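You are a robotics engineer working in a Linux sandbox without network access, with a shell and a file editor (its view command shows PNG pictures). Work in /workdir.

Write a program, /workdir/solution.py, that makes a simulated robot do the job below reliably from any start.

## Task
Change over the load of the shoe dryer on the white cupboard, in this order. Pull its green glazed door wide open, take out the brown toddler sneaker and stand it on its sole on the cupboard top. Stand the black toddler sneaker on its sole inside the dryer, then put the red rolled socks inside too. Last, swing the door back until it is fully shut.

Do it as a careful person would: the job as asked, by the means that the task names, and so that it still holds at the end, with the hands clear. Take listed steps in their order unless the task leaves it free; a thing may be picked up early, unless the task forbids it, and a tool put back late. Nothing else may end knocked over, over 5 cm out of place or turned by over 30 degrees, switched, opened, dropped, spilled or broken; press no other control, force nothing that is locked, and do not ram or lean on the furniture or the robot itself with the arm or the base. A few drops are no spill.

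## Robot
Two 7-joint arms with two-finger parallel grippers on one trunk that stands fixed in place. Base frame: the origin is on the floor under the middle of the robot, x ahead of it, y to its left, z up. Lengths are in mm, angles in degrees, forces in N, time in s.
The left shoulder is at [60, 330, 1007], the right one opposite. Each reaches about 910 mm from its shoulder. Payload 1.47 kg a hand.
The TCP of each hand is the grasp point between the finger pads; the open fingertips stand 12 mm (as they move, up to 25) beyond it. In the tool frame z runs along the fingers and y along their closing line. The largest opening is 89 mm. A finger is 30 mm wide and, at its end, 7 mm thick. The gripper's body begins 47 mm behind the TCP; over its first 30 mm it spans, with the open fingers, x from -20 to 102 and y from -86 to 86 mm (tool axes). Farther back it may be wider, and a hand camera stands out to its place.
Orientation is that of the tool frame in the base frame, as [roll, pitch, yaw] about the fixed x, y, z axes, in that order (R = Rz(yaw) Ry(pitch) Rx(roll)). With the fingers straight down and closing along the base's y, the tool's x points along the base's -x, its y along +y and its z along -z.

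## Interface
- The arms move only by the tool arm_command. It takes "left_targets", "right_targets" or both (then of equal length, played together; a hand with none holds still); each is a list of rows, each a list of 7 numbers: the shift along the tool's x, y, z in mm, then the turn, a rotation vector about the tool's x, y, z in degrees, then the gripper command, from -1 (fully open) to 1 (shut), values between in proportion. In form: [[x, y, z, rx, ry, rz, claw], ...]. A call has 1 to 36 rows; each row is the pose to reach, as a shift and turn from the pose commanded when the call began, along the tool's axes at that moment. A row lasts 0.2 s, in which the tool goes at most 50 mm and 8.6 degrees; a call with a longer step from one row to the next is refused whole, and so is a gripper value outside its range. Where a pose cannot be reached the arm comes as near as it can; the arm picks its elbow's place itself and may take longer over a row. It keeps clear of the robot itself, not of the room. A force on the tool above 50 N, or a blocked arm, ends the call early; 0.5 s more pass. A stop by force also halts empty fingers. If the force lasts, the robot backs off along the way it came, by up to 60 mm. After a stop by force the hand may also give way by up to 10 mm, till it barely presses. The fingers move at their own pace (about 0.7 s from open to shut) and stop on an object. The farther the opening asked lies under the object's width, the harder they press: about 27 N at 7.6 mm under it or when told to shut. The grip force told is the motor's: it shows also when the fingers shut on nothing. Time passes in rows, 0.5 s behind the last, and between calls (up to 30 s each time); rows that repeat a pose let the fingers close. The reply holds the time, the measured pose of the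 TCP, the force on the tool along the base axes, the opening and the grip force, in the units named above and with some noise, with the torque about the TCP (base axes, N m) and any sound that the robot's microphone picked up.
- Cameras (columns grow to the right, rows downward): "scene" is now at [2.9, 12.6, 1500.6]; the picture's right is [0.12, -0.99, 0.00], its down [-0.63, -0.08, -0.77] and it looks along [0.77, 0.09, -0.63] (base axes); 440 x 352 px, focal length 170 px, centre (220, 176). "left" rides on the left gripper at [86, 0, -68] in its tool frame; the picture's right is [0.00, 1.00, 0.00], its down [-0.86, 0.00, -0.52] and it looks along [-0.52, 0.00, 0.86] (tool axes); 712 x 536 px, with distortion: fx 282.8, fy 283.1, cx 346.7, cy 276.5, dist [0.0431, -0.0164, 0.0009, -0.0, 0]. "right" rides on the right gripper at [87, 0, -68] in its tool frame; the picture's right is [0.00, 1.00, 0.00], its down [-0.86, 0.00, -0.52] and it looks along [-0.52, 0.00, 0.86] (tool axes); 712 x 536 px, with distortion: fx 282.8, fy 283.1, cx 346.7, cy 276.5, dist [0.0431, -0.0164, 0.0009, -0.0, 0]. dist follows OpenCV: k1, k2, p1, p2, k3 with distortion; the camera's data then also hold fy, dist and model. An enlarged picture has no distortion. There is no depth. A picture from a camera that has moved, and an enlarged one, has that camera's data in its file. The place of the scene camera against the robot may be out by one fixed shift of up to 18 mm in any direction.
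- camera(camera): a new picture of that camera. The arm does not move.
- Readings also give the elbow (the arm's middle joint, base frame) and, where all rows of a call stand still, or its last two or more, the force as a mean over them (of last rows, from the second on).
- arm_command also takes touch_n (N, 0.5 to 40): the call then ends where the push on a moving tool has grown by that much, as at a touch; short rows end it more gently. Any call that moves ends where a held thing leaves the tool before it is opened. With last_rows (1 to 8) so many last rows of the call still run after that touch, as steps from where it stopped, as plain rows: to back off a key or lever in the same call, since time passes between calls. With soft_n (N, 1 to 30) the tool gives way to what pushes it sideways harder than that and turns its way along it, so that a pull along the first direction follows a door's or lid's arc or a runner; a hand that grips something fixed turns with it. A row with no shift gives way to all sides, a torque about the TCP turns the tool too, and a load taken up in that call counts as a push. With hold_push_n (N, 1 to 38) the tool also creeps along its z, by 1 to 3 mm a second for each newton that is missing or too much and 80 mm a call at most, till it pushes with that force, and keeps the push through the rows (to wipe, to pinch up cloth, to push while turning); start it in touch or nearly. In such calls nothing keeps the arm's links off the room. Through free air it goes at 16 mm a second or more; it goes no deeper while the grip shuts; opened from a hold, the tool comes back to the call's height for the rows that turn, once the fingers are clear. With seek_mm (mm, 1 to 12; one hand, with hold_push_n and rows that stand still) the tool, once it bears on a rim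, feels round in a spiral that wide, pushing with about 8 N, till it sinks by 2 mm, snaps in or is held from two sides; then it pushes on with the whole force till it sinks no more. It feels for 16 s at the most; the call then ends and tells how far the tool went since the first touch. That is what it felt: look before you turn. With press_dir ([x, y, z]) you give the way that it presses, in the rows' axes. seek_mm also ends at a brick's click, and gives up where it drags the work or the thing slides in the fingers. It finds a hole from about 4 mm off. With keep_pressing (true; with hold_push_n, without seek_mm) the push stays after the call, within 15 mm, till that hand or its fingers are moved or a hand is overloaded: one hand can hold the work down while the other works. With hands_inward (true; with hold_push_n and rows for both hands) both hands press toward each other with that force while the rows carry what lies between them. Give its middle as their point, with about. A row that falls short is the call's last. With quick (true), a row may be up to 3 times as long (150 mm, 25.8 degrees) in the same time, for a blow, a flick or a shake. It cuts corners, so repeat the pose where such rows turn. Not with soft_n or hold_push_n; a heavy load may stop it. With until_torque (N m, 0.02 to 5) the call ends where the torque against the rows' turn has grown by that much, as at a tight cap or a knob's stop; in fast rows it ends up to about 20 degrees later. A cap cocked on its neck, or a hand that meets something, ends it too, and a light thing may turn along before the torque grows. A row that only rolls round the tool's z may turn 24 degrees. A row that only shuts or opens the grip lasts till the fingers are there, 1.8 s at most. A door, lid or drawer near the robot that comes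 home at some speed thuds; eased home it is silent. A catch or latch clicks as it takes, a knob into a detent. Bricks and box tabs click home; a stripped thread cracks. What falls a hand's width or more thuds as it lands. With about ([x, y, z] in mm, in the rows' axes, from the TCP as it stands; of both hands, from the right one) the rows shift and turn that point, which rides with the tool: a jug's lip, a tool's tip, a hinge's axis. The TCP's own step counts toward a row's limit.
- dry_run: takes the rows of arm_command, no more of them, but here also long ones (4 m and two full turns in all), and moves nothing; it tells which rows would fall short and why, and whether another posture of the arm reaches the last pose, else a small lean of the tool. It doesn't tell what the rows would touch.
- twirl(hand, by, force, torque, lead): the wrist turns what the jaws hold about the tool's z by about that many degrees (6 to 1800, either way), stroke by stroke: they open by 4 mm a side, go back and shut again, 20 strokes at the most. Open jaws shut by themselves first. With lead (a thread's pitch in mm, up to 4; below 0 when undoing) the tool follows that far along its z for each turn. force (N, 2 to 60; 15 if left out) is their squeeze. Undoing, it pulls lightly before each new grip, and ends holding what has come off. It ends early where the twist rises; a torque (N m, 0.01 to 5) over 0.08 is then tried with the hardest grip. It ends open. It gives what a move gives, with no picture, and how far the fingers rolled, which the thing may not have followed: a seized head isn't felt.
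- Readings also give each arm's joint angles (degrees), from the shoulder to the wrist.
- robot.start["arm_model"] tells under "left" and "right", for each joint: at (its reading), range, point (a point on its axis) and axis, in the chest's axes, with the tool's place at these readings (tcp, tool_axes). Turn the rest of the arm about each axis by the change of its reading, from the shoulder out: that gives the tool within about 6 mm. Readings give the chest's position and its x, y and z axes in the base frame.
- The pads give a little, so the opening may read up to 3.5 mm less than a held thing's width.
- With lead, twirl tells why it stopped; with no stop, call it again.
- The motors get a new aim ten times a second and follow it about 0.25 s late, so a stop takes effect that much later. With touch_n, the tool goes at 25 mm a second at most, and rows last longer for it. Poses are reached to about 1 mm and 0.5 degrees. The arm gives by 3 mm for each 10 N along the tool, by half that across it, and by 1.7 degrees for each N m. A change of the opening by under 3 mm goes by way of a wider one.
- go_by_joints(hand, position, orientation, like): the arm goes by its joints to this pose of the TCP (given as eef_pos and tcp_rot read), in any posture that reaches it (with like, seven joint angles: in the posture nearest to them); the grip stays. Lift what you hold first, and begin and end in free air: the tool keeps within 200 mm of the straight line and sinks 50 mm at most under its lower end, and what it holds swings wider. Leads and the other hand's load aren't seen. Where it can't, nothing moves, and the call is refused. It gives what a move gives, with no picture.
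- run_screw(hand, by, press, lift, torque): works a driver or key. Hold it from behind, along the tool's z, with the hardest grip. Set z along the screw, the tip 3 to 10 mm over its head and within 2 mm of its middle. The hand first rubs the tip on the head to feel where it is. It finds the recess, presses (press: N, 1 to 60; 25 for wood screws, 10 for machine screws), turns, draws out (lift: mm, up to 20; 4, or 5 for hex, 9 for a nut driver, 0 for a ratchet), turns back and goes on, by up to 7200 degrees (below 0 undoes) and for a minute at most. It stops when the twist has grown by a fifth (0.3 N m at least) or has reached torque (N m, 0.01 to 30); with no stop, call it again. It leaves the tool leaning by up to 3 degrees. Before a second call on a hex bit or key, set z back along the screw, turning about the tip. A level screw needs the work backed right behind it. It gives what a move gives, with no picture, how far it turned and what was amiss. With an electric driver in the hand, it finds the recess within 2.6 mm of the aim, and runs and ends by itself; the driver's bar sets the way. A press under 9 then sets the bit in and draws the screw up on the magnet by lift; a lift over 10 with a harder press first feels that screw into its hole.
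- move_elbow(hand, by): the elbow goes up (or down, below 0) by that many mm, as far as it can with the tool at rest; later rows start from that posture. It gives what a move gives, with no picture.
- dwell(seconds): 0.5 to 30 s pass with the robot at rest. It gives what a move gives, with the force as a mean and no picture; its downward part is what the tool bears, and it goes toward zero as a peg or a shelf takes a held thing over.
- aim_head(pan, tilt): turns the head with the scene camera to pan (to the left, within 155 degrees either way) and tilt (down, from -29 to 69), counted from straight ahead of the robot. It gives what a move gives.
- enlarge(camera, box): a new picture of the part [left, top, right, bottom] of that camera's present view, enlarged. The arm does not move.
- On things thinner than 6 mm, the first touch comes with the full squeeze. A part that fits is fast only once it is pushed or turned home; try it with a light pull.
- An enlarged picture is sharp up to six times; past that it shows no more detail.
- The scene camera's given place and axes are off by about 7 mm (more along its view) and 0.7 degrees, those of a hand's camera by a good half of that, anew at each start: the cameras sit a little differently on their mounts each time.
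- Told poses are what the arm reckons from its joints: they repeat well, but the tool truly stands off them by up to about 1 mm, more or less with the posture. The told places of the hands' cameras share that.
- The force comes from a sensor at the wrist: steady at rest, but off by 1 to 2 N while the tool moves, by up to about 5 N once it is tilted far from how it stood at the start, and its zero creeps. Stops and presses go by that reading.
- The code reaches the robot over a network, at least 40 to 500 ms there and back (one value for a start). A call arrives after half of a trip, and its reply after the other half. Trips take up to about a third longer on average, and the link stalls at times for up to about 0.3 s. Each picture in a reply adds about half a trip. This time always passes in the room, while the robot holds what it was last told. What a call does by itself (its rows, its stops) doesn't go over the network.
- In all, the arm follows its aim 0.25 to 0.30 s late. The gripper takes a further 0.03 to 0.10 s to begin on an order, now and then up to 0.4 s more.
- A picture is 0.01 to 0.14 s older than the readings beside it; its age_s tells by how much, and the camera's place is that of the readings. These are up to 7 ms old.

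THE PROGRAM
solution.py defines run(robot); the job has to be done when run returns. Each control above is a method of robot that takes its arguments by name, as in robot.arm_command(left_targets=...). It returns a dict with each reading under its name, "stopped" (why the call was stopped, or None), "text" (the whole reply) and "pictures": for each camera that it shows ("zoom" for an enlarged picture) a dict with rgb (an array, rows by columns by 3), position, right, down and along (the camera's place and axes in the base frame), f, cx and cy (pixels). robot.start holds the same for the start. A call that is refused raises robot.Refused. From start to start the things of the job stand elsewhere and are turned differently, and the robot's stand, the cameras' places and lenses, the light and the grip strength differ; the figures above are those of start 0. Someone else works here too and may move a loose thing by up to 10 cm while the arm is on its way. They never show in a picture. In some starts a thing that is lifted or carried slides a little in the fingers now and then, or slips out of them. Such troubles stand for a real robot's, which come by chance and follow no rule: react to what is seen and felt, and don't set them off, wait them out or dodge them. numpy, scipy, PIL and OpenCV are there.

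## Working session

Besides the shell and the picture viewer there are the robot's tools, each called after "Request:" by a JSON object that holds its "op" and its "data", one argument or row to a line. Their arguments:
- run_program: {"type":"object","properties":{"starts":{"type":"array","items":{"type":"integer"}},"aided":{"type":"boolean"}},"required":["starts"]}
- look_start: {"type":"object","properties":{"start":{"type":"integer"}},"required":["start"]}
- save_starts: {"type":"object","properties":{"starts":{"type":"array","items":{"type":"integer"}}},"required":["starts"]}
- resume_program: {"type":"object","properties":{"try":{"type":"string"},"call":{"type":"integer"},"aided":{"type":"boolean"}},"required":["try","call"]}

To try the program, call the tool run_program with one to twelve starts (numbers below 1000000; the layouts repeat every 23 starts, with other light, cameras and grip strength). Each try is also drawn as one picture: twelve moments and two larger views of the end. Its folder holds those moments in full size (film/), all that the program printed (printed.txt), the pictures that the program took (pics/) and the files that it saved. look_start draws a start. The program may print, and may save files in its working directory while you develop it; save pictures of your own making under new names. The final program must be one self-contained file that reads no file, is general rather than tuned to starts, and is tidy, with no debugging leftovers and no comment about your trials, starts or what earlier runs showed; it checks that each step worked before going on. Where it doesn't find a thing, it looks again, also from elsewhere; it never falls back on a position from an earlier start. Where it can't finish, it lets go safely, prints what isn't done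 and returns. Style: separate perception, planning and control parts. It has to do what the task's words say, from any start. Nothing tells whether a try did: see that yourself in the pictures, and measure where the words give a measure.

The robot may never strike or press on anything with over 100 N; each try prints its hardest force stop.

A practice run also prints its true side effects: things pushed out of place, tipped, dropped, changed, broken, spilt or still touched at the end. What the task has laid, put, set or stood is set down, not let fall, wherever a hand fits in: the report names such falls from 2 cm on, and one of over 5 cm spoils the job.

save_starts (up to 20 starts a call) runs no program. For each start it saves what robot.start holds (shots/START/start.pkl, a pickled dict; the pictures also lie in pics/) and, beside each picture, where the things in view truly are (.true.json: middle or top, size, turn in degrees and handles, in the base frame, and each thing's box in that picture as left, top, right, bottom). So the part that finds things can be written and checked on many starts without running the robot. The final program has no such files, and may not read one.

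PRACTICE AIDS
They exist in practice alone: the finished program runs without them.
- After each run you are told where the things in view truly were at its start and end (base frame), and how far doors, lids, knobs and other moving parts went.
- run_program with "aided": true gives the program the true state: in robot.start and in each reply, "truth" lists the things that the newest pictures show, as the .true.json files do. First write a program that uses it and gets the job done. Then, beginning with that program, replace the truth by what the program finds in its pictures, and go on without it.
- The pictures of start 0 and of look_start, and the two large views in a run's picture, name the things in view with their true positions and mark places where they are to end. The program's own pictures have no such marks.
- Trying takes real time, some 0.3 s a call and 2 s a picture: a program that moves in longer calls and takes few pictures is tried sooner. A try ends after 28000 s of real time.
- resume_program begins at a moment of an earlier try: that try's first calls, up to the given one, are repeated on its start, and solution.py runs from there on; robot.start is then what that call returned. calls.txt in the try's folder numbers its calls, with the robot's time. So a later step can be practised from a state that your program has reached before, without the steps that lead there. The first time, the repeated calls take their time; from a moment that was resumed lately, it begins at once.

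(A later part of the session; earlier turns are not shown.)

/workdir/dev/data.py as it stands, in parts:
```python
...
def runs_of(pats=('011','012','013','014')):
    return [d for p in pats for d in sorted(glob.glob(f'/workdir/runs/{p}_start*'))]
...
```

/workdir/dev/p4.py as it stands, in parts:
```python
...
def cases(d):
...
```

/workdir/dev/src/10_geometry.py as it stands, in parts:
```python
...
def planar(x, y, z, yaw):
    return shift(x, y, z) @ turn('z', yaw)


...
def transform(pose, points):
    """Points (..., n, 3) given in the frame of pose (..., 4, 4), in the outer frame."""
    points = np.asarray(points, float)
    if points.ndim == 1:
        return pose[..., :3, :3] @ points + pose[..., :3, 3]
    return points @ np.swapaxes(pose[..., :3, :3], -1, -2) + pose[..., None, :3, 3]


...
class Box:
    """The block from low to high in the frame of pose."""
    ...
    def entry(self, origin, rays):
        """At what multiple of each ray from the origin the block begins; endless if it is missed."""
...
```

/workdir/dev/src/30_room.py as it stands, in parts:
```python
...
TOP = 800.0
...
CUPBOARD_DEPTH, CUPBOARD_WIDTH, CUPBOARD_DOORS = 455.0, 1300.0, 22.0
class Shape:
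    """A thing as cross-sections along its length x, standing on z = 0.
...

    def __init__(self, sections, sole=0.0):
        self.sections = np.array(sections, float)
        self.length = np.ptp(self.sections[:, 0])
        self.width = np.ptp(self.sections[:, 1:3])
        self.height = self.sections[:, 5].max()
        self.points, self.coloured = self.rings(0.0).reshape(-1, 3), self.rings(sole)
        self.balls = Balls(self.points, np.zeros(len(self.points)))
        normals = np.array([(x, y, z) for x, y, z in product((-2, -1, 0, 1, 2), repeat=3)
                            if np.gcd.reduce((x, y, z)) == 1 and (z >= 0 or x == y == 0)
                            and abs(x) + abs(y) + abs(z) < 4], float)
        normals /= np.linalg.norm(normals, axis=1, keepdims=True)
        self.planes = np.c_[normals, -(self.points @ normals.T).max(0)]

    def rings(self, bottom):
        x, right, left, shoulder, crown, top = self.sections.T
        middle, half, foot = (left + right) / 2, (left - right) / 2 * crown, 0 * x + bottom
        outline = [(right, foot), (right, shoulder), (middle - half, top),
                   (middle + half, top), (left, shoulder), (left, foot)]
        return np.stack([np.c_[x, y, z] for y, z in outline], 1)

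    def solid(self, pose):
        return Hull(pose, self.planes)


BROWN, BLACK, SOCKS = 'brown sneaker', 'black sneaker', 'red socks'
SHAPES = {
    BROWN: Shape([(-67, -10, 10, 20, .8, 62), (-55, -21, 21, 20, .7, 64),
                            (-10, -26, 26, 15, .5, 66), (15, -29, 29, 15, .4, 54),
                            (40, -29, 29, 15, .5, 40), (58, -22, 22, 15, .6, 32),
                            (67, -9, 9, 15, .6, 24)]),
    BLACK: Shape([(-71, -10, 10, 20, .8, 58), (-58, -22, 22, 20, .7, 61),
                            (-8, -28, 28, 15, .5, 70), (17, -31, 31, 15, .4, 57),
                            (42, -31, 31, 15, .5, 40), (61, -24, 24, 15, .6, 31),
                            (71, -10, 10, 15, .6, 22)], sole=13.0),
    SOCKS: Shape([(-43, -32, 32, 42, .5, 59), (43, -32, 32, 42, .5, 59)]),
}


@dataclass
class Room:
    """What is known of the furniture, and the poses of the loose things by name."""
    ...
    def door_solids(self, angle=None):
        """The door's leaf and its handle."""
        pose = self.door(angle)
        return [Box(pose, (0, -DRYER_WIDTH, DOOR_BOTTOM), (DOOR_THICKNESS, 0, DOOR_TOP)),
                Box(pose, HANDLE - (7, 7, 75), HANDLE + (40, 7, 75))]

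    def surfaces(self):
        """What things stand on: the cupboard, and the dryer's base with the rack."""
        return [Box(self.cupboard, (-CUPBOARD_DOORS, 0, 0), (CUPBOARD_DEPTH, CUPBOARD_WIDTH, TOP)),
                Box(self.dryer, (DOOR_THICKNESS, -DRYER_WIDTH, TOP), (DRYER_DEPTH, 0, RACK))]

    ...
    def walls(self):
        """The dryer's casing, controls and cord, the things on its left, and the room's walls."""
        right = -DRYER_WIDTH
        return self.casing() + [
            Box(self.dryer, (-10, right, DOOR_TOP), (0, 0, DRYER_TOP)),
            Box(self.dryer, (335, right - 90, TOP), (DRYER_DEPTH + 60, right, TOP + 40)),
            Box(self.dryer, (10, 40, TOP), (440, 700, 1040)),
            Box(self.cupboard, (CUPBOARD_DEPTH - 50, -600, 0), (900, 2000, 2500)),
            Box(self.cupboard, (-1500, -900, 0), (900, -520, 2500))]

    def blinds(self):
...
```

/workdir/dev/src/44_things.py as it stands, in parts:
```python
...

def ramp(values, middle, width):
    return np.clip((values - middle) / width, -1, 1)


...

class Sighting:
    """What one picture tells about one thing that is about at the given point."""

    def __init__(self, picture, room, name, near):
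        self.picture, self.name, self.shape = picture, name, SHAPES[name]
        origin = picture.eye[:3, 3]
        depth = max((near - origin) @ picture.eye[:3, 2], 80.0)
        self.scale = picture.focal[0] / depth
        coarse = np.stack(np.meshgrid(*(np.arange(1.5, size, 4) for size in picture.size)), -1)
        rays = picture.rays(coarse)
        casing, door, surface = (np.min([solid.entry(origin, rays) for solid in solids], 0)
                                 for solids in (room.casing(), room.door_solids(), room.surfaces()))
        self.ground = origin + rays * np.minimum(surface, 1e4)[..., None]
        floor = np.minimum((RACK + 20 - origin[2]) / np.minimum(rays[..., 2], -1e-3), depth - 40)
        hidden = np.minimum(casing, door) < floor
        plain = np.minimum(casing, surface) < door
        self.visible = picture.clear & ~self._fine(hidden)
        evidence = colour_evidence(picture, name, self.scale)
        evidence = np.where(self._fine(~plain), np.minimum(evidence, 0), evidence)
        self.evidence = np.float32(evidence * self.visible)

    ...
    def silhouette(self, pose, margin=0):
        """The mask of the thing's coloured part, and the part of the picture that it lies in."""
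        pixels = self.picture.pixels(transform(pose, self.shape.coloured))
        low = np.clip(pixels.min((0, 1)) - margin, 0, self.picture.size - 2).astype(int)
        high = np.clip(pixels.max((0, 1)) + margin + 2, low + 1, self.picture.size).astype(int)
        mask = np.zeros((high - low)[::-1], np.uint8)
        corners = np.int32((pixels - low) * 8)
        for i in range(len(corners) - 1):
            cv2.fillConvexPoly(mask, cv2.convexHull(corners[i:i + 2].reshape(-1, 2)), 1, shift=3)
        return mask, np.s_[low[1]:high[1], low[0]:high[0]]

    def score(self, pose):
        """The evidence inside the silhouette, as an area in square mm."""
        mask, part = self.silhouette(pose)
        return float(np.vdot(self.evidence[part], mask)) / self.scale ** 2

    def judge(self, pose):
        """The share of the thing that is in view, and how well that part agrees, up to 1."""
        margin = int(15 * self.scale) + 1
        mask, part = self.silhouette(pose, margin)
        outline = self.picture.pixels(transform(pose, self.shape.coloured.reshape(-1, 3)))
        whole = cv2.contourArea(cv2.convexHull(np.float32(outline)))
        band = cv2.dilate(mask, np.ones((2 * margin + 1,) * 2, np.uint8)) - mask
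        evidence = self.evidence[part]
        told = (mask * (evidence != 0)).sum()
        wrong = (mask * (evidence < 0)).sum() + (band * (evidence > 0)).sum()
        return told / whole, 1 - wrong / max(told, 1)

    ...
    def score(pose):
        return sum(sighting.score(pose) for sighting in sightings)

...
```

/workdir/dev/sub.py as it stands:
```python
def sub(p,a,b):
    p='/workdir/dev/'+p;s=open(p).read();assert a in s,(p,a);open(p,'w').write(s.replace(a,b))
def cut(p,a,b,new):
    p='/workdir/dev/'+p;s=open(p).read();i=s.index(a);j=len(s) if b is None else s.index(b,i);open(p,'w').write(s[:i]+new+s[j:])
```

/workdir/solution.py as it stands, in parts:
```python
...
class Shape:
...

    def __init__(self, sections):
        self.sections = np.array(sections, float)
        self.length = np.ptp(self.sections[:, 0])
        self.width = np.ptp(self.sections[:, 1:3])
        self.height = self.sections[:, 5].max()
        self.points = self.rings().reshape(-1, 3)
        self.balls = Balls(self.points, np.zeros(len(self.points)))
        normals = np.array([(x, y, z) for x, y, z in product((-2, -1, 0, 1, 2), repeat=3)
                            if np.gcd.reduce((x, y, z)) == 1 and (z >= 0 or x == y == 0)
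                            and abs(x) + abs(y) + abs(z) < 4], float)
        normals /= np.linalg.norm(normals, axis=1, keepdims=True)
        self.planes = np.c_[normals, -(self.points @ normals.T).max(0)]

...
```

```bash
cd /workdir; cat dev/e7.py dev/xp.py dev/truth.py dev/lib.py dev/data.py dev/sub.py dev/p4.py dev/p5.py dev/mk2.sh
```

```text
def run(robot):
    b=X(robot);lay=layout_of(robot.start);room=truth_room(robot.start['truth'],lay);print('layout',lay)
    def tr(name=None,hand=None):
        for t in b.readings.get('truth') or []:
            if NAMES.get(t['name'])==name:
                P=truth_things([t])[name];P[:3,3]=t['centre']
                print('   T',name,t['centre'],t['yaw'],'tilt',t['tilt'],t['foot_top_z'],*(['in hand',(invert(b.pose(hand))@P)[:3,3]] if hand else []));break
    def see(cam,tag,box=None):
        p=b.shot(cam,box);b.readings['truth']=p['truth'];print('   SHOT',b.n-1,cam,tag)
        for n,P in truth_things(p['truth']).items():
            if tag not in('held',): room.things[n]=shift(z=(RACK if room.in_dryer(P) else TOP)-P[2,3])@P
        return p
    def zoom(tag):
        p=robot.start['pictures']['scene'];C=shift(*p['position']);C[:3,:3]=np.c_[p['right'],p['down'],p['along']]
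        q=transform(invert(C)@room.dryer,[(u,v,z) for u in(-120,300) for v in(30,-760) for z in(780,1000)]+[(0,0,1170),(0,-400,1170)]);q=q[:,:2]/q[:,2:]*p['f']+(p['cx'],p['cy'])
        return see('scene',tag,np.clip(np.r_[q.min(0),q.max(0)],0,[440,352,440,352]).astype(int).tolist())
    def use(h):
        o=HANDS[h==HANDS[0]]
        if np.abs(b.joints(o)-PARKED).max()>12: b.travel(o,PARKED,room.solids())
    def goto(m,opening):
        use(m.hand)
        if abs(b.opening(m.hand)-opening)>2: b.grip(m.hand,opening)
        b.travel(m.hand,m.posture,room.solids())
    def view(m,tag):
        if m is None: print('NO VIEW',tag);return
        goto(m,OPEN);see(m.hand,tag)
    for h in HANDS:
        b.move(h,[moved(b.pose(h),(-50,0,120))]);b.travel(h,PARKED,room.solids())
    p=see('scene','parked');room.cupboard=truth_room(p['truth'],lay).cupboard;zoom('parked')
    view(plan_top_view(room),'top')
    def go(m,wide,narrow,end,**kw):
        h=m.hand;goto(m,OPEN if narrow==0 else wide);see(h,'door hover');b.grip(h,wide)
        b.move(h,m.legs['reach'].waypoints[1:],speed=100);b.grip(h,narrow)
        b.move(h,m.legs['swing'].waypoints[1:],speed=100,**kw)
        b.grip(h,wide);b.move(h,m.legs['leave'].waypoints[1:]);b.door();room.door_angle=end;see(h,'door left');see('scene','door left')
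    go(plan_handle(room,0,AJAR),HANDLE_OPENING,0,AJAR)
    go(plan_edge(room,AJAR,WIDE_OPEN),EDGE_OPENING,28,WIDE_OPEN)
    view(plan_rack_view(room),'rack')
    for want in SHAPES:
        for attempt in range(7):
            steps=plan_steps(room,want,room_for_later(room) if want==BROWN else ())
            if not steps: print('NO PLAN',want);break
            T=steps[0];n=T.name;m=T.motion;h=m.hand;z=m.hold[:3,2];was=room.things[n]
            print('PLAN',len(steps),n,h,round(T.cost),'x,h',m.hold[[0,2],3],'pitch',round(np.degrees(np.arctan2(-z[2],z[0]))),'skew',separation(invert(was)@m.legs['reach'].waypoints[-1],m.hold)[1].round(),'goal',T.goal[:3,3],yaw_of(T.goal).round())
            goto(m,m.legs['reach'].opening);see(h,'hover');tr(n)
            if separation(was,room.things[n])[0]>4: print('MOVED');continue
            w=m.legs['reach'].waypoints
            b.move(h,[w[1]],speed=100);see(h,'near');tr(n)
            if separation(was,room.things[n])[0]>4: print('MOVED');b.move(h,[w[0]]);continue
            st=b.move(h,w[-1:],speed=60,touch_n=6);tr(n,h)
            wd=b.grip(h,0);tr(n,h)
            w=m.legs['carry'].waypoints
            st=b.move(h,w[1:2],speed=60);tr(n,h)
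            if not st and b.opening(h)>20:
                st=b.move(h,w[2:-1],speed=150);tr(n,h);see(h,'held')
            if not st and b.opening(h)>20:
                b.move(h,[moved(w[-1],(0,0,-12))],speed=20,touch_n=3);tr(n,h)
            if st or b.opening(h)<20:
                print('LOST',b.readings['text'][-300:]);b.readings=robot.dwell(seconds=1);print(b.readings['text'][-200:]);see(h,'lost');tr(n);zoom('lost');tr(n)
                b.move(h,[b.pose(h)@shift(z=-50)]);b.grip(h,OPEN);view(plan_rack_view(room) if room.in_dryer(room.things[n]) else plan_top_view(room),'lost');tr(n)
                if [t for t in b.readings['truth'] if NAMES.get(t['name'])==n and t['tilt']>30 and n!=SOCKS]: print('FALLEN');return
                continue
            b.grip(h,m.legs['leave'].opening);tr(n,h);b.move(h,m.legs['leave'].waypoints[1:],speed=100);see(h,'left');tr(n)
            if len(steps)==1: break
    view(plan_rack_view(room),'rack');view(plan_top_view(room),'top')
    go(plan_edge(room,WIDE_OPEN,AJAR),EDGE_OPENING,28,AJAR)
    go(plan_handle(room,AJAR,0),HANDLE_OPENING,0,0)
    use('left');use('right');zoom('end')
import pickle
np.set_printoptions(precision=1,suppress=True,linewidth=170)
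class X(Body):
    n=0
    def _call(self,control,**a):
        r=Body._call(self,control,**a);R=self.readings
        h=a.get('hand') or ('left' if 'left_targets' in a else 'right')
        extra=[l for l in R['text'].split('\n') if not l.startswith(('left_','right_','clock','chest','head','left joints','right joints'))]
        print(R['clock'],h[0],'J' if 'hand' in a else len(a[h+'_targets']),R[h+'_eef_pos'],'F',R[h+'_force'],'w',R[h+'_grip_width'],R[h+'_finger_force'],*[e[:150] for e in extra])
        return r
    def shot(self,cam,box=None):
        r=self.robot.camera(camera=cam) if box is None else self.robot.enlarge(camera=cam,box=box)
        p=list(r['pictures'].values())[0]
        p={**p,'cam':cam,'state':{k:v for k,v in self.readings.items() if k not in('pictures','text')},'truth':r.get('truth')}
        pickle.dump(p,open(f'shot{self.n:02d}.pkl','wb')); self.n+=1; return p
    def door(self):
        t=[t for t in self.readings.get('truth') or [] if t['name']=='shoe dryer door']
        print('   door',t[0]['now'] if t else None)
NAMES={'right toddler suede sneaker':'brown sneaker','right toddler mesh sneaker':'black sneaker','rolled socks':'red socks'}
def truth_things(things):
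    return {NAMES[t['name']]:planar(t['centre'][0],t['centre'][1],t['foot_top_z'][0],t['yaw']) for t in things if t['name'] in NAMES}
def truth_dryer(things):
    d=[t for t in things if t['name']=='shoe dryer door'][0];p=np.array(d['pivot'][:2]);h=np.array(d['handles'][0][:2])-p
    return planar(*p,0,np.degrees(np.arctan2(h[1],h[0])-np.arctan2(-370,-40))+d['now']),d['now']
CUP={0:(855,300),1:(805,200),2:(755,250),3:(855,250),4:(805,200),5:(755,350),6:(855,250),7:(855,350),8:(805,250),9:(805,250),10:(805,300),11:(755,350),12:(755,300),13:(855,450),14:(755,250),15:(755,150),17:(855,350),18:(805,400),19:(805,100),20:(755,250),21:(905,300),22:(755,250)}
def truth_room(things,s):
    D,a=truth_dryer(things)
    C=planar(CUP[s%23][0]-230,CUP[s%23][1]-650,0,0) if s%23 in CUP else D@planar(-32,-680,0,0)
    for t in things:
        if 'cupboard top' in t['name']: C=planar(*t['top'][:2],0,t['yaw']+90)@shift(-230,-650,0)
    return Room(D,C,a,truth_things(things))
KEYS={0: [366, 137, 1162, 357, -162, 1141], 1: [418, 200, 1108, 350, -177, 1175], 2: [363, 148, 1180, 346, -182, 1165], 3: [365, 139, 1092, 341, -193, 1140], 4: [369, 130, 1153, 355, -166, 1132], 5: [332, 208, 1186, 371, -123, 1096], 6: [359, 155, 1130, 365, -143, 1162], 7: [339, 197, 1191, 366, -137, 1092], 8: [378, 573, 1105, 356, -165, 1145], 9: [351, 173, 1195, 374, -117, 1173], 10: [349, 607, 1155, 349, -177, 1106], 11: [332, 208, 1193, 368, -134, 1174], 12: [362, 148, 1118, 370, -129, 1105], 13: [464, 456, 1113, 318, -43, 1158], 14: [374, 113, 1182, 359, -156, 1103], 15: [531, 79, 1124, 332, -208, 1158], 16: [380, 96, 1156, 337, -199, 1130], 17: [319, 636, 1158, 384, -72, 1155], 18: [373, 273, 1107, 486, -77, 1111], 19: [368, 133, 1196, 347, -181, 1178], 20: [374, 116, 1117, 363, -145, 1120], 21: [359, 157, 1151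, 416, -201, 1091], 22: [369, 131, 1099, 335, -202, 1161]}
def layout_of(start):
    return min(KEYS,key=lambda s:np.abs(np.array(KEYS[s])-(list(start['left_eef_pos'])+list(start['right_eef_pos']))).sum())
import glob,json,time,pickle,sys
for _f in sorted(glob.glob('/workdir/dev/src/*.py')): exec(compile(open(_f).read(),_f,'exec'))
np.set_printoptions(precision=1,suppress=True,linewidth=170)
exec(open('/workdir/dev/truth.py').read())
def start_truth(s):
    return [t for c in ['scene','left','right'] for t in json.load(open(f'/workdir/shots/{s}/pics/000_{c}.true.json'))['things']]
# loads the aided runs' pictures with their truth
import re,os
def runs_of(pats=('011','012','013','014')):
    return [d for p in pats for d in sorted(glob.glob(f'/workdir/runs/{p}_start*'))]
def tags_of(d):
    return {int(m[1]):m[3] for m in re.finditer(r'SHOT (\d+) (\w+) ?(.*)',open(d+'/printed.txt').read())}
def pose_of(st,h):
    P=shift(*st[h+'_eef_pos']);P[:3,:3]=Rotation.from_euler('xyz',st[h+'_tcp_rot'],degrees=True).as_matrix();return P
def picture_of(d,n):
    p=pickle.load(open(f'{d}/shot{n:02d}.pkl','rb'));c=p.get('cam')
    if c is None:
        c='scene' if 'dist' not in p else min(HANDS,key=lambda h:np.linalg.norm(np.array(p['state'][h+'_eef_pos'])-p['position']))
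    P=Picture(c,p) if c=='scene' else Picture(c,p,p['state'][c+'_grip_width'])
    P.truth=p['truth'];P.data=p;P.n=n;return P
def room_of(d):
    T=[t for f in sorted(glob.glob(d+'/shot*.pkl'))[:4] for t in pickle.load(open(f,'rb'))['truth']]
    r=truth_room(T,int(d.split('start')[-1]));r.known=any('cupboard top' in t['name'] for t in T);return r
def show(P):
    return np.clip(P._undistorted(P.data)[0],0,255).astype(np.uint8)[:,:,::-1].copy()
sys.path.insert(0,'/workdir/dev');from sheet import sheet
def sub(p,a,b):
    p='/workdir/dev/'+p;s=open(p).read();assert a in s,(p,a);open(p,'w').write(s.replace(a,b))
def cut(p,a,b,new):
    p='/workdir/dev/'+p;s=open(p).read();i=s.index(a);j=len(s) if b is None else s.index(b,i);open(p,'w').write(s[:i]+new+s[j:])
# cache: calibrated mounts with the true furniture, and the pictures of things
__name__='x';exec(open('/workdir/dev/p2.py').read())
import os
def cases(d):
    f=d+'/cal.pkl'
    if not os.path.exists(f):
        S,room,T=survey_of(d)
        for n in tags_of(d):
            P=picture_of(d,n)
            if P.camera!='scene': S.calibrate(P)
        pickle.dump((S.mounts,room.dryer,room.cupboard),open(f,'wb'))
    mounts,D,C=pickle.load(open(f,'rb'));S=Survey();S.mounts=mounts
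    for n,tag in tags_of(d).items():
        if tag in('top','rack','hover','near','left','lost') or n==2:
            P=S.place(picture_of(d,n))
            if P.camera=='scene': continue
            room=Room(D,C,0 if n==2 else 105);P.tag=tag
            th={NAMES[t['name']]:t for t in P.truth if t['name'] in NAMES}
            for name,t in th.items():
                Q=truth_things([t])[name];Q[2,3]=RACK if room.in_dryer(Q) else TOP
                if (t['tilt']>8 and name!=SOCKS) or (n==2 and name==BROWN): continue
                yield P,room,name,Q
exec(open('/workdir/dev/p4.py').read())
ims=[];R=[]
for d in runs_of(('012','013','014')):
    for P,room,name,Q in cases(d):
        if len(sys.argv)>1 and name[:3] not in sys.argv[1]: continue
        t=time.time();s=Sighting(P,room,name,Q[:3,3]+(0,0,30));vis,ag=s.judge(Q)
        if vis<.35: continue
        seeds=s.seeds(room)
        if not seeds: F=None;e=np.full(3,99.);j=(0,0)
        else:
            F=fit_thing([s],[p@turn('z',a) for p in seeds for a in range(0,180 if name==SOCKS else 360,45)]);e=err(F,Q);j=s.judge(F)
            if name==SOCKS: e[2]=(e[2]+90)%180-90
        bad=np.abs(e/(7,4.5,8)).max()>1;R.append((name,*e,vis,*j,time.time()-t))
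        if bad: print(d[-8:],P.n,P.tag,name,e,'vis %.2f ag %.2f'%(vis,ag),'fit vis %.2f ag %.2f'%j,len(seeds))
        if bad or len(R)%12==0:
            im=show(P);ev=s.evidence;c=P.pixels(Q[:3,3]+(0,0,30)).astype(int);r=int(95*s.scale);pair=[]
            for base in(im,np.uint8(np.dstack([128+ev*120]*3))):
                for pose,col in((Q,(0,255,0)),(F,(0,0,255))):
                    if pose is None: continue
                    m,part=s.silhouette(pose);cs,_=cv2.findContours(m,cv2.RETR_EXTERNAL,cv2.CHAIN_APPROX_NONE,offset=(int(part[1].start),int(part[0].start)));cv2.drawContours(base,cs,-1,col,1)
                pair.append(cv2.resize(cv2.getRectSubPix(base,(2*r,2*r),tuple(np.clip(c,0,P.size-1).astype(float))),(200,200)))
            im=np.hstack(pair);cv2.putText(im,f'{d[-7:]} {P.n} {"BAD" if bad else ""}',(3,14),0,.5,(0,255,255),1);ims.append(im)
for name in SHAPES:
    A=np.array([r[1:] for r in R if r[0]==name])
    if len(A): print(name,len(A),'median',np.median(A[:,:3],0),'abs90',np.percentile(np.abs(A[:,:3]),90,0),'agree',np.percentile(A[:,5],[0,10,50]).round(2).tolist(),'t',A[:,6].mean().round(2))
sheet(ims[:35],5,'dev/sheet.png',2000)
cd /workdir; cat dev/src/[1-6]*.py dev/truth.py dev/xp.py $1 > solution.py
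```

```bash
cd /workdir; cat dev/p2.py dev/t7.py dev/mock0.py; cat dev/sheet.py; ls runs; cat shots/0/pics/000_scene.true.json | head -c 3000
```

```text
exec(open('/workdir/dev/lib.py').read());exec(open('/workdir/dev/data.py').read())
def err(a,b):
    e=invert(b)@a;return np.r_[e[:2,3],yaw_of(e)]
def survey_of(d,log=lambda *a:0):
    T=room_of(d);t=time.time();S=Survey();D=find_dryer(picture_of(d,0))
    room=Room(D,D@shift(-110,-740));Pz=picture_of(d,1)
    def add(P,body,doubt,guess=None):
        nonlocal room
        S.calibrate(P);ok=S.add(P,body,getattr(room,body) if guess is None else guess,doubt,room.casing() if body=='dryer' else room.blinds())
        room=replace(room,**{body:S.bodies[body]});log('    ',P.n,body,ok,err(S.bodies[body],getattr(T,body)),[(len(m.points),m.sought) for Q,b,m in S.found if Q is P])
    add(Pz,'dryer',40);F=picture_of(d,3);add(F,'dryer',45);top=S.calibrate(picture_of(d,2))
    C=find_cupboard([top,S.place(F)],room);log('    cup',err(C,T.cupboard));add(top,'cupboard',8,C)
    if '011' in d: add(picture_of(d,5),'dryer',12)
    log('    ',*S.mounts.values(),round(time.time()-t,1));return S,replace(room,**S.bodies),T
if __name__=='__main__':
  for d in runs_of():
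    print(d);S,room,T=survey_of(d,print);out=[]
    for n,tag in tags_of(d).items():
        if tag in('door hover','door left'):
            P=S.calibrate(picture_of(d,n));a=find_door_angle(P,room);tr=[t['now'] for t in P.truth if t['name']=='shoe dryer door']
            out.append(f"{P.camera[0]}{a and round(float(a),1)}/{tr and tr[0]}")
    print('    ',*out)
exec(open('/workdir/dev/lib.py').read())
def d(room,T):
    H=T.motion.hold;z=H[:3,2];g=invert(room.dryer)@T.goal
    sk=separation(invert(T.start)@T.motion.legs['reach'].waypoints[-1],H)[1]
    return f"{T.name[:2]} {T.motion.hand[0]} c{T.cost:.0f} x{H[0,3]:.0f} h{H[2,3]:.0f} p{np.degrees(np.arctan2(-z[2],z[0])):.0f} sk{sk:.0f} w{T.motion.legs['reach'].opening:.0f} ({g[0,3]:.0f},{g[1,3]:.0f},{yaw_of(g):.0f})"
def solve(room):
    out=[]
    for n in SHAPES:
        steps=plan_steps(room,n,room_for_later(room) if n==BROWN else ())
        if not steps: out.append(n[:2]+' NONE');room=room.without(n) if n!=BROWN else room.with_thing(n,shift(0,0,-500))
        for T in steps: out.append(d(room,T));room=room.with_thing(T.name,T.goal)
        if n not in room.things: room=room.with_thing(n,room.dryer@shift(300,-100,RACK))
    return out
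if __name__=='__main__':
  for s in map(int,sys.argv[1:]) if len(sys.argv)>1 else range(23):
    room=truth_room(start_truth(s),s);room.door_angle=105;t=time.time()
    print(s,' | '.join(solve(room)),round(time.time()-t),flush=True)
import sys,os
exec(open('/workdir/dev/lib.py').read())
class Mock:
    class Refused(Exception): pass
    def __init__(s,n):
        d=pickle.load(open(f'/workdir/shots/{n}/start.pkl','rb'));s.pics=d['pictures'];s.truth=start_truth(n)
        s.q={h:np.array(d[h+'_joint angles']) for h in HANDS};s.w={h:88.8 for h in HANDS};s.t=0;s.start=s.rd()
    def rd(s):
        r={'stopped':None,'text':'','clock':round(s.t,1),'truth':s.truth,'pictures':s.pics}
        for h in HANDS:
            T=ARMS[h].tool(s.q[h]);r[h+'_eef_pos']=T[:3,3].round(1).tolist();r[h+'_tcp_rot']=Rotation.from_matrix(T[:3,:3]).as_euler('xyz',degrees=True).tolist()
            r[h+'_joint angles']=s.q[h].tolist();r[h+'_force']=[0,0,0];r[h+'_grip_width']=s.w[h];r[h+'_finger_force']=0
        return r
    def arm_command(s,**k):
        for h in HANDS:
            rows=k.get(h+'_targets')
            if rows is None: continue
            assert 1<=len(rows)<=36
            T=ARMS[h].tool(s.q[h]);P=np.array([T]+[T@small_motion(np.array(r[:6])) for r in rows]);a,b=separation(P[:-1],P[1:]);assert a.max()<50 and b.max()<8.6,(a,b)
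            p,ok=ARMS[h].follow(s.q[h][None],subdivide(list(P)));s.q[h]=p[0,-1];s.w[h]=(1-rows[-1][6])/2*OPEN;s.t+=.2*len(rows)+.6
            if not ok[0]: print('MOCK: off the path',p[0,-1])
        return s.rd()
    def go_by_joints(s,hand,position,orientation,like): s.q[hand]=np.array(like);s.t+=2;return s.rd()
    def camera(s,camera): return s.rd()
    def enlarge(s,camera,box): return s.rd()
    def dwell(s,seconds): return s.rd()
if __name__=='__main__':
    os.chdir('/tmp');g={};exec(compile(open('/workdir/solution.py').read(),'solution.py','exec'),g);g['run'](Mock(int(sys.argv[1])))
import sys,cv2,numpy as np,pickle,glob
def sheet(ims,cols,out,w=None):
    H=max(i.shape[0] for i in ims);W=max(i.shape[1] for i in ims)
    ims=[cv2.copyMakeBorder(i,0,H-i.shape[0],0,W-i.shape[1],0) for i in ims]
    while len(ims)%cols: ims.append(ims[0]*0)
    m=np.vstack([np.hstack(ims[i:i+cols]) for i in range(0,len(ims),cols)])
    if w: m=cv2.resize(m,None,fx=w/m.shape[1],fy=w/m.shape[1],interpolation=cv2.INTER_AREA)
    cv2.imwrite(out,m)
if __name__=='__main__':
    fs=sys.argv[3:];ims=[]
    for f in fs:
        im=pickle.load(open(f,'rb'))['rgb'][:,:,::-1].copy() if f.endswith('pkl') else cv2.imread(f)
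        if im.shape[1]!=712: im=cv2.resize(im,(int(im.shape[1]*536/im.shape[0]),536),interpolation=cv2.INTER_CUBIC)
        cv2.putText(im,f.split('/')[-1][:-4],(5,25),0,0.9,(0,255,255),2);ims.append(im)
    sheet(ims,int(sys.argv[1]),'dev/sheet.png',int(sys.argv[2]))
002_start1
004_start0
005_start21
006_start21
007_start21
008_start2
009_start2
010_start2
011_start1
011_start3
011_start4
011_start9
012_start10
012_start12
012_start13
012_start5
012_start7
012_start8
{"time_s": 0.0, "things": [{"name": "shoe dryer door", "centre": [603.0, 84.0, 953.0], "handles": [[565.0, -79.0, 955.0]], "moves": "turns", "axis": [0.0, 0.0, -1.0], "pivot": [585.0, 293.0, 800.0], "now": 0.0, "shut_open": [0.0, 110.0], "box": [176, 155, 263, 203]}, {"name": "right toddler suede sneaker", "centre": [716.0, 49.0, 869.0], "size": [135.0, 59.0, 66.0], "yaw": -177.0, "tilt": 0, "foot_top_z": [836.0, 902.0], "box": [221, 169, 232, 191]}, {"name": "shoe-care cupboard top", "top": [855.0, 300.0, 800.0], "size": [1290.0, 450.0], "yaw": -90.0}, {"name": "right toddler mesh sneaker", "centre": [778.0, -235.0, 835.0], "size": [143.0, 63.0, 70.0], "yaw": -87.0, "tilt": 0, "foot_top_z": [800.0, 870.0], "box": [263, 177, 282, 189]}, {"name": "shoe dryer", "top": [773.0, 103.0, 836.0], "size": [368.0, 320.0], "yaw": 93.0}, {"name": "rolled socks", "centre": [662.0, -291.0, 830.0], "size": [85.0, 70.0, 59.0], "yaw": 74.0, "tilt": 0, "foot_top_z": [800.0, 859.0], "box": [280, 190, 299, 203]}, {"name": "start button of the shoe dryer", "centre": [599.0, -57.0, 1128.0], "handles": [[595.0, -57.0, 1128.0]], "moves": "slides", "axis": [1.0, 0.05, 0.0], "now": -0.0, "shut_open": [0.0, 4.0], "box": [248, 149, 255, 155]}]}
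```

```bash
cd /workdir; export OMP_NUM_THREADS=1 OPENBLAS_NUM_THREADS=1; time python dev/p5.py | tail -4
```

```text
2_start8 32 top brown sneaker [-3.7  4.7  4. ] vis 0.94 ag 0.73 fit vis 0.89 ag 0.82 1
brown sneaker 48 median [-1.   1.2 -0. ] abs90 [ 12.3   5.1 165.3] agree [0.48, 0.74, 0.82] t 0.08
black sneaker 48 median [2. 0. 3.] abs90 [ 13.6   8.5 169.8] agree [0.51, 0.63, 0.74] t 0.1
red socks 46 median [-0.8 -5.3  0. ] abs90 [ 9.1 14.2 15. ] agree [0.67, 0.7, 0.8] t 0.05
real	0m19.515s
user	0m19.534s
sys	0m0.376s
```

View /workdir/dev/sheet.png

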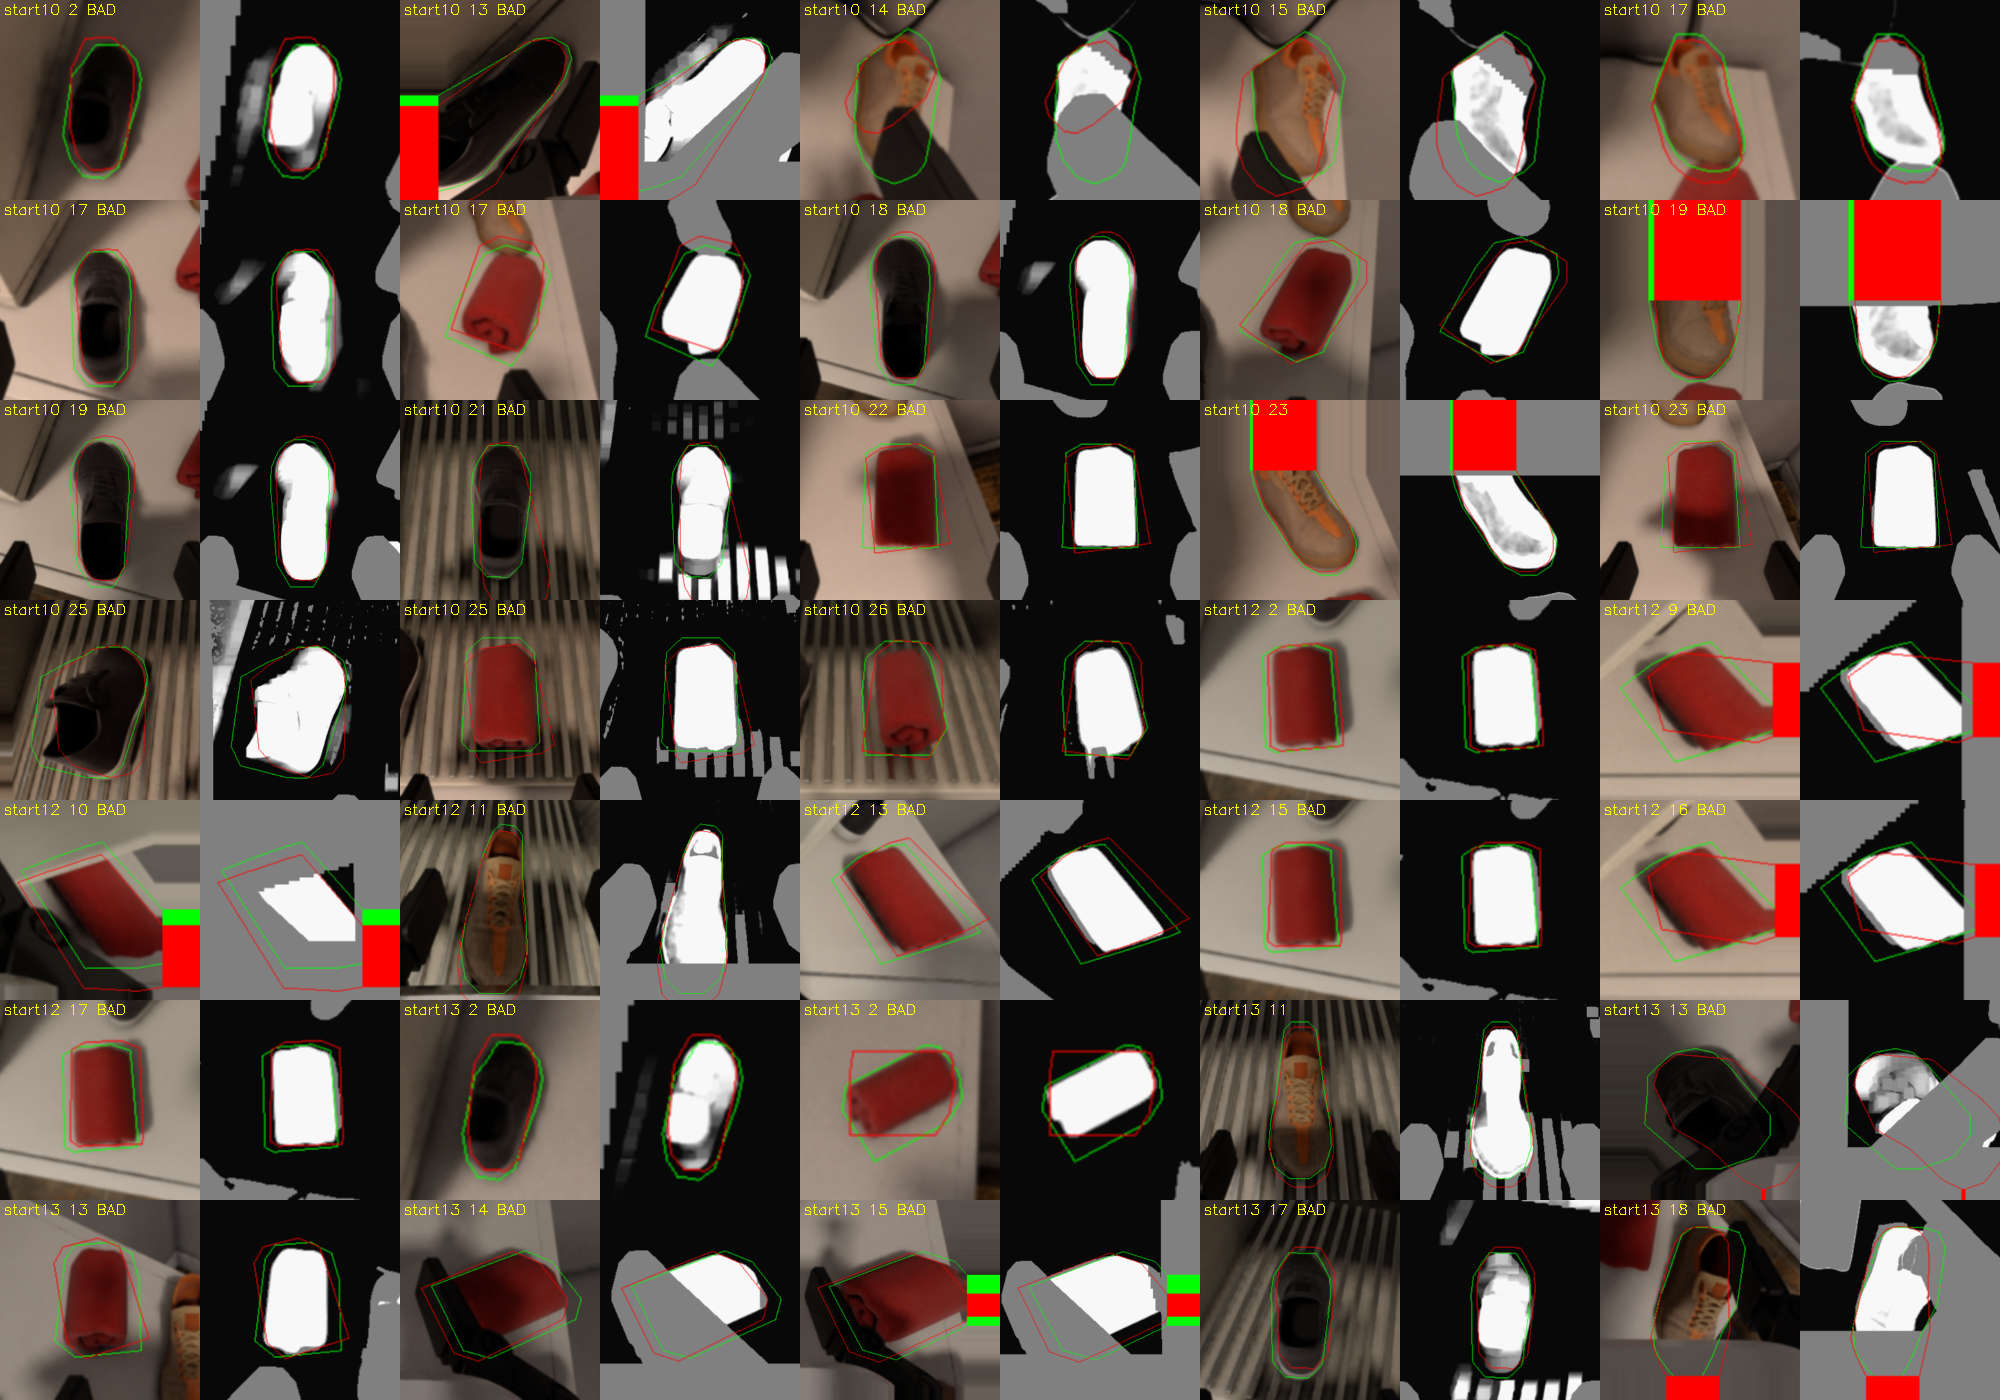

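```bash
cd /workdir; export OMP_NUM_THREADS=1 OPENBLAS_NUM_THREADS=1
python - <<'E'
exec(open('dev/sub.py').read())
sub('src/30_room.py',"""    def __init__(self, sections, sole=0.0):
        self.sections = np.array(sections, float)
""","""    def __init__(self, sections):
        self.sections = np.array(sections, float)
""")
sub('src/30_room.py',"""        self.points, self.coloured = self.rings(0.0).reshape(-1, 3), self.rings(sole)
""","""        x, right, left, shoulder, crown, top = self.sections.T
        middle, half = (left + right) / 2, (left - right) / 2 * crown
        outline = [(right, 0 * x), (right, shoulder), (middle - half, top),
                   (middle + half, top), (left, shoulder), (left, 0 * x)]
        self.points = np.vstack([np.c_[x, y, z] for y, z in outline])
""")
cut('src/30_room.py',"    def rings(self, bottom):","    def solid(self, pose):","")
cut('src/30_room.py',"SHAPES = {","@dataclass\nclass Room","""SHAPES = {
    BROWN: Shape([(-67, -10, 10, 20, .8, 62), (-55, -21, 21, 20, .7, 64), (-10, -26, 26, 15, .5, 66),
                  (15, -29, 29, 15, .4, 54), (40, -29, 29, 15, .5, 40), (58, -22, 22, 15, .6, 32),
                  (67, -9, 9, 15, .6, 24)]),
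    BLACK: Shape([(-71, -10, 10, 20, .8, 58), (-58, -22, 22, 20, .7, 61), (-8, -28, 28, 15, .5, 70),
                  (17, -31, 31, 15, .4, 57), (42, -31, 31, 15, .5, 40), (61, -24, 24, 15, .6, 31),
                  (71, -10, 10, 15, .6, 22)]),
    SOCKS: Shape([(-43, -32, 32, 42, .5, 59), (43, -32, 32, 42, .5, 59)]),
}


""")
sub('src/30_room.py',"""            Box(self.cupboard, (CUPBOARD_DEPTH - 50, -600, 0), (900, 2000, 2500)),
            Box(self.cupboard, (-1500, -900, 0), (900, -520, 2500))]
""","""            Box(self.cupboard, (-1500, -900, 0), (900, -520, 2500)), self.back_wall()]

    def back_wall(self):
        return Box(self.cupboard, (CUPBOARD_DEPTH - 50, -600, 0), (900, 2000, 2500))
""")
cut('src/44_things.py',"def ramp(","class Sighting",'''def shoe_rings(sections):
    """Rings of points from rows (x, right, left, foot, shoulder, top right, top left, top)."""
    x, right, left, foot, shoulder, top_right, top_left, top = np.array(sections, float).T
    outline = [(right, foot), (right, shoulder), (top_right, top), (top_left, top),
               (left, shoulder), (left, foot)]
    return np.stack([np.c_[x, y, z] for y, z in outline], 1)


def roll_rings(length, width, height, middle):
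    angles = np.linspace(0, 2 * np.pi, 12, endpoint=False)
    return np.array([np.c_[0 * angles + x, width / 2 * np.cos(angles), middle + height / 2 * np.sin(angles)]
                     for x in (-length / 2, length / 2)])


# The coloured part of each thing, without the margins that planning adds.
OUTLINES = {
    BROWN: shoe_rings([(-67, -8, 8, 3, 20, -6, 6, 58), (-55, -19, 19, 3, 20, -13, 13, 58), (-30, -21, 21, 3, 20, -15, 15, 54), (-10, -24, 24, 3, 15, -11, 11, 64),
                  (15, -27, 27, 3, 15, -10, 10, 50), (40, -27, 27, 3, 15, -13, 13, 36), (58, -20, 20, 3, 15, -12, 12, 30),
                  (67, -8, 8, 3, 15, -5, 5, 22)]),
    BLACK: shoe_rings([(-68, -8, 8, 13, 20, -6, 6, 56), (-57, -19, 19, 13, 20, -13, 13, 56), (-30, -21, 21, 13, 20, -15, 15, 52), (-8, -24, 24, 13, 18, -11, 11, 66),
                  (17, -27, 27, 13, 18, -10, 10, 52), (42, -27, 27, 13, 18, -13, 13, 38), (61, -20, 20, 13, 18, -12, 12, 30),
                  (69, -8, 8, 13, 18, -5, 5, 22)]),
    SOCKS: roll_rings(80, 54, 54, 29),
}


def ramp(values, middle, width):
    return np.clip((values - middle) / width, -1, 1)


def colour_evidence(picture, name, scale):
    """For each pixel, from -1 to 1, whether it shows the thing; scale is in pixels per mm.

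    It is 0 where the pixel shows one of the other things, which may stand in front.
    """
    red, yellow = (cv2.GaussianBlur(channel, (0, 0), 1.0) for channel in (picture.red, picture.yellow))
    socks = ramp(red - yellow, 0.38, 0.12)
    brown = np.minimum(ramp(red + yellow, 0.24, 0.1), -socks)
    slots, width = (int(size * scale) // 2 * 2 + 1 for size in (18, 100))
    light = cv2.morphologyEx(picture.light, cv2.MORPH_CLOSE,
                             cv2.getStructuringElement(cv2.MORPH_ELLIPSE, (slots, slots)))
    around = cv2.morphologyEx(light, cv2.MORPH_CLOSE, np.ones((width, width), np.uint8))
    black = np.minimum(ramp(around - light, DARK[0], DARK[1]), ramp(-red - yellow, -0.35, 0.1))
    evidence = {SOCKS: socks, BROWN: brown, BLACK: black}
    own = evidence.pop(name)
    return np.where(np.maximum(*evidence.values()) > 0, np.maximum(own, 0), own)


DARK = [0.85, 0.3]


''')
sub('src/44_things.py',"self.picture, self.name, self.shape = picture, name, SHAPES[name]","self.picture, self.name, self.rings = picture, name, OUTLINES[name]")
sub('src/44_things.py',"transform(pose, self.shape.coloured))","transform(pose, self.rings))")
sub('src/44_things.py',"self.shape.coloured.reshape","self.rings.reshape")
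sub('src/44_things.py',"""        casing, door, surface = (np.min([solid.entry(origin, rays) for solid in solids], 0)
                                 for solids in (room.casing(), room.door_solids(), room.surfaces()))
        self.ground = origin + rays * np.minimum(surface, 1e4)[..., None]
""","""        backdrop = replace(room.back_wall(), low=(CUPBOARD_DEPTH - 50, -50, TOP))
        casing, door, surface = (np.min([solid.entry(origin, rays) for solid in solids], 0) for solids
                                 in (room.casing(), room.door_solids(), room.surfaces() + [backdrop]))
""")
E
cat > dev/p6.py <<'E'
# fit the outlines to the evidence at the true poses
exec(open('/workdir/dev/p4.py').read())
name={'bro':BROWN,'bla':BLACK,'red':SOCKS}[sys.argv[1]]
C=[]
for d in runs_of(sys.argv[2].split(',')):
    for P,room,n,Q in cases(d):
        if n!=name: continue
        s=Sighting(P,room,name,Q[:3,3]+(0,0,30))
        if s.judge(Q)[0]>.35:
            for k in('light','red','yellow','green','data'): setattr(P,k,None)
            C.append((s,Q))
print(len(C))
if name==SOCKS:
    v=np.array([80,54,54,29,0,0,0.]);make=lambda v:transform(planar(v[4],v[5],0,v[6]),roll_rings(*v[:4]))
else:
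    r=OUTLINES[name];v=np.c_[r[:,0,0],r[:,0,1],r[:,5,1],r[:,0,2],r[:,1,2],r[:,2,1],r[:,3,1],r[:,2,2]].ravel();make=lambda v:shoe_rings(v.reshape(-1,8))
v0=v.copy()
def total(v):
    r=make(v);t=0
    for s,Q in C: s.rings=r;t+=s.score(Q)
    return t/len(C)-(0 if name==SOCKS else .06*((v-v0)**2).sum())
best=total(v);print(best)
for step in(4,2,2,1,1):
    for i in range(len(v)):
        for sg in(1,-1):
            while True:
                w=v.copy();w[i]+=sg*step;t=total(w)
                if t<=best: break
                v,best=w,t
    print(step,best,flush=True)
print([tuple(r) for r in v.reshape(-1,8).astype(int).tolist()] if name!=SOCKS else v)
E
(python dev/p6.py bro 011,012 > dev/o1.txt 2>&1 &  python dev/p6.py bla 011,012 > dev/o2.txt 2>&1; wait); python dev/p6.py red 011,012; cat dev/o1.txt dev/o2.txt
```

```text
46
4201.753419869699
4 4639.487403454063
2 4674.758243716738
2 4674.758243716738
1 4674.758243716738
1 4674.758243716738
[82. 56. 50. 29.  0. -4.  0.]
48
4346.661246896659
4 4560.212079682144
2 4611.2202295820425
2 4618.221656249537
1 4640.8477717500755
1 4648.014337995487
[(-64, -9, 11, 1, 20, -5, 8, 56), (-57, -18, 21, 1, 21, -15, 14, 54), (-29, -21, 21, 1, 17, -15, 19, 52), (-7, -22, 20, 1, 11, -9, 7, 61), (11, -27, 27, 0, 11, -6, 4, 47), (38, -28, 31, 2, 13, -10, 10, 32), (56, -18, 24, 3, 14, -8, 11, 28), (65, -4, 9, 2, 14, -5, 4, 21)]
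48
3564.9999483380598
4 3764.4893122957983
2 3812.898832683405
2 3823.35167304467
1 3831.281064608921
1 3832.3081464039205
[(-64, -9, 4, 12, 21, -8, 8, 61), (-55, -19, 12, 18, 21, -15, 15, 52), (-28, -21, 18, 16, 22, -16, 17, 50), (-9, -22, 18, 15, 20, -9, 14, 58), (15, -27, 23, 13, 22, -8, 7, 47), (39, -26, 29, 12, 20, -13, 12, 34), (57, -18, 24, 16, 18, -11, 11, 26), (65, -7, 11, 18, 23, -5, 5, 25)]
```

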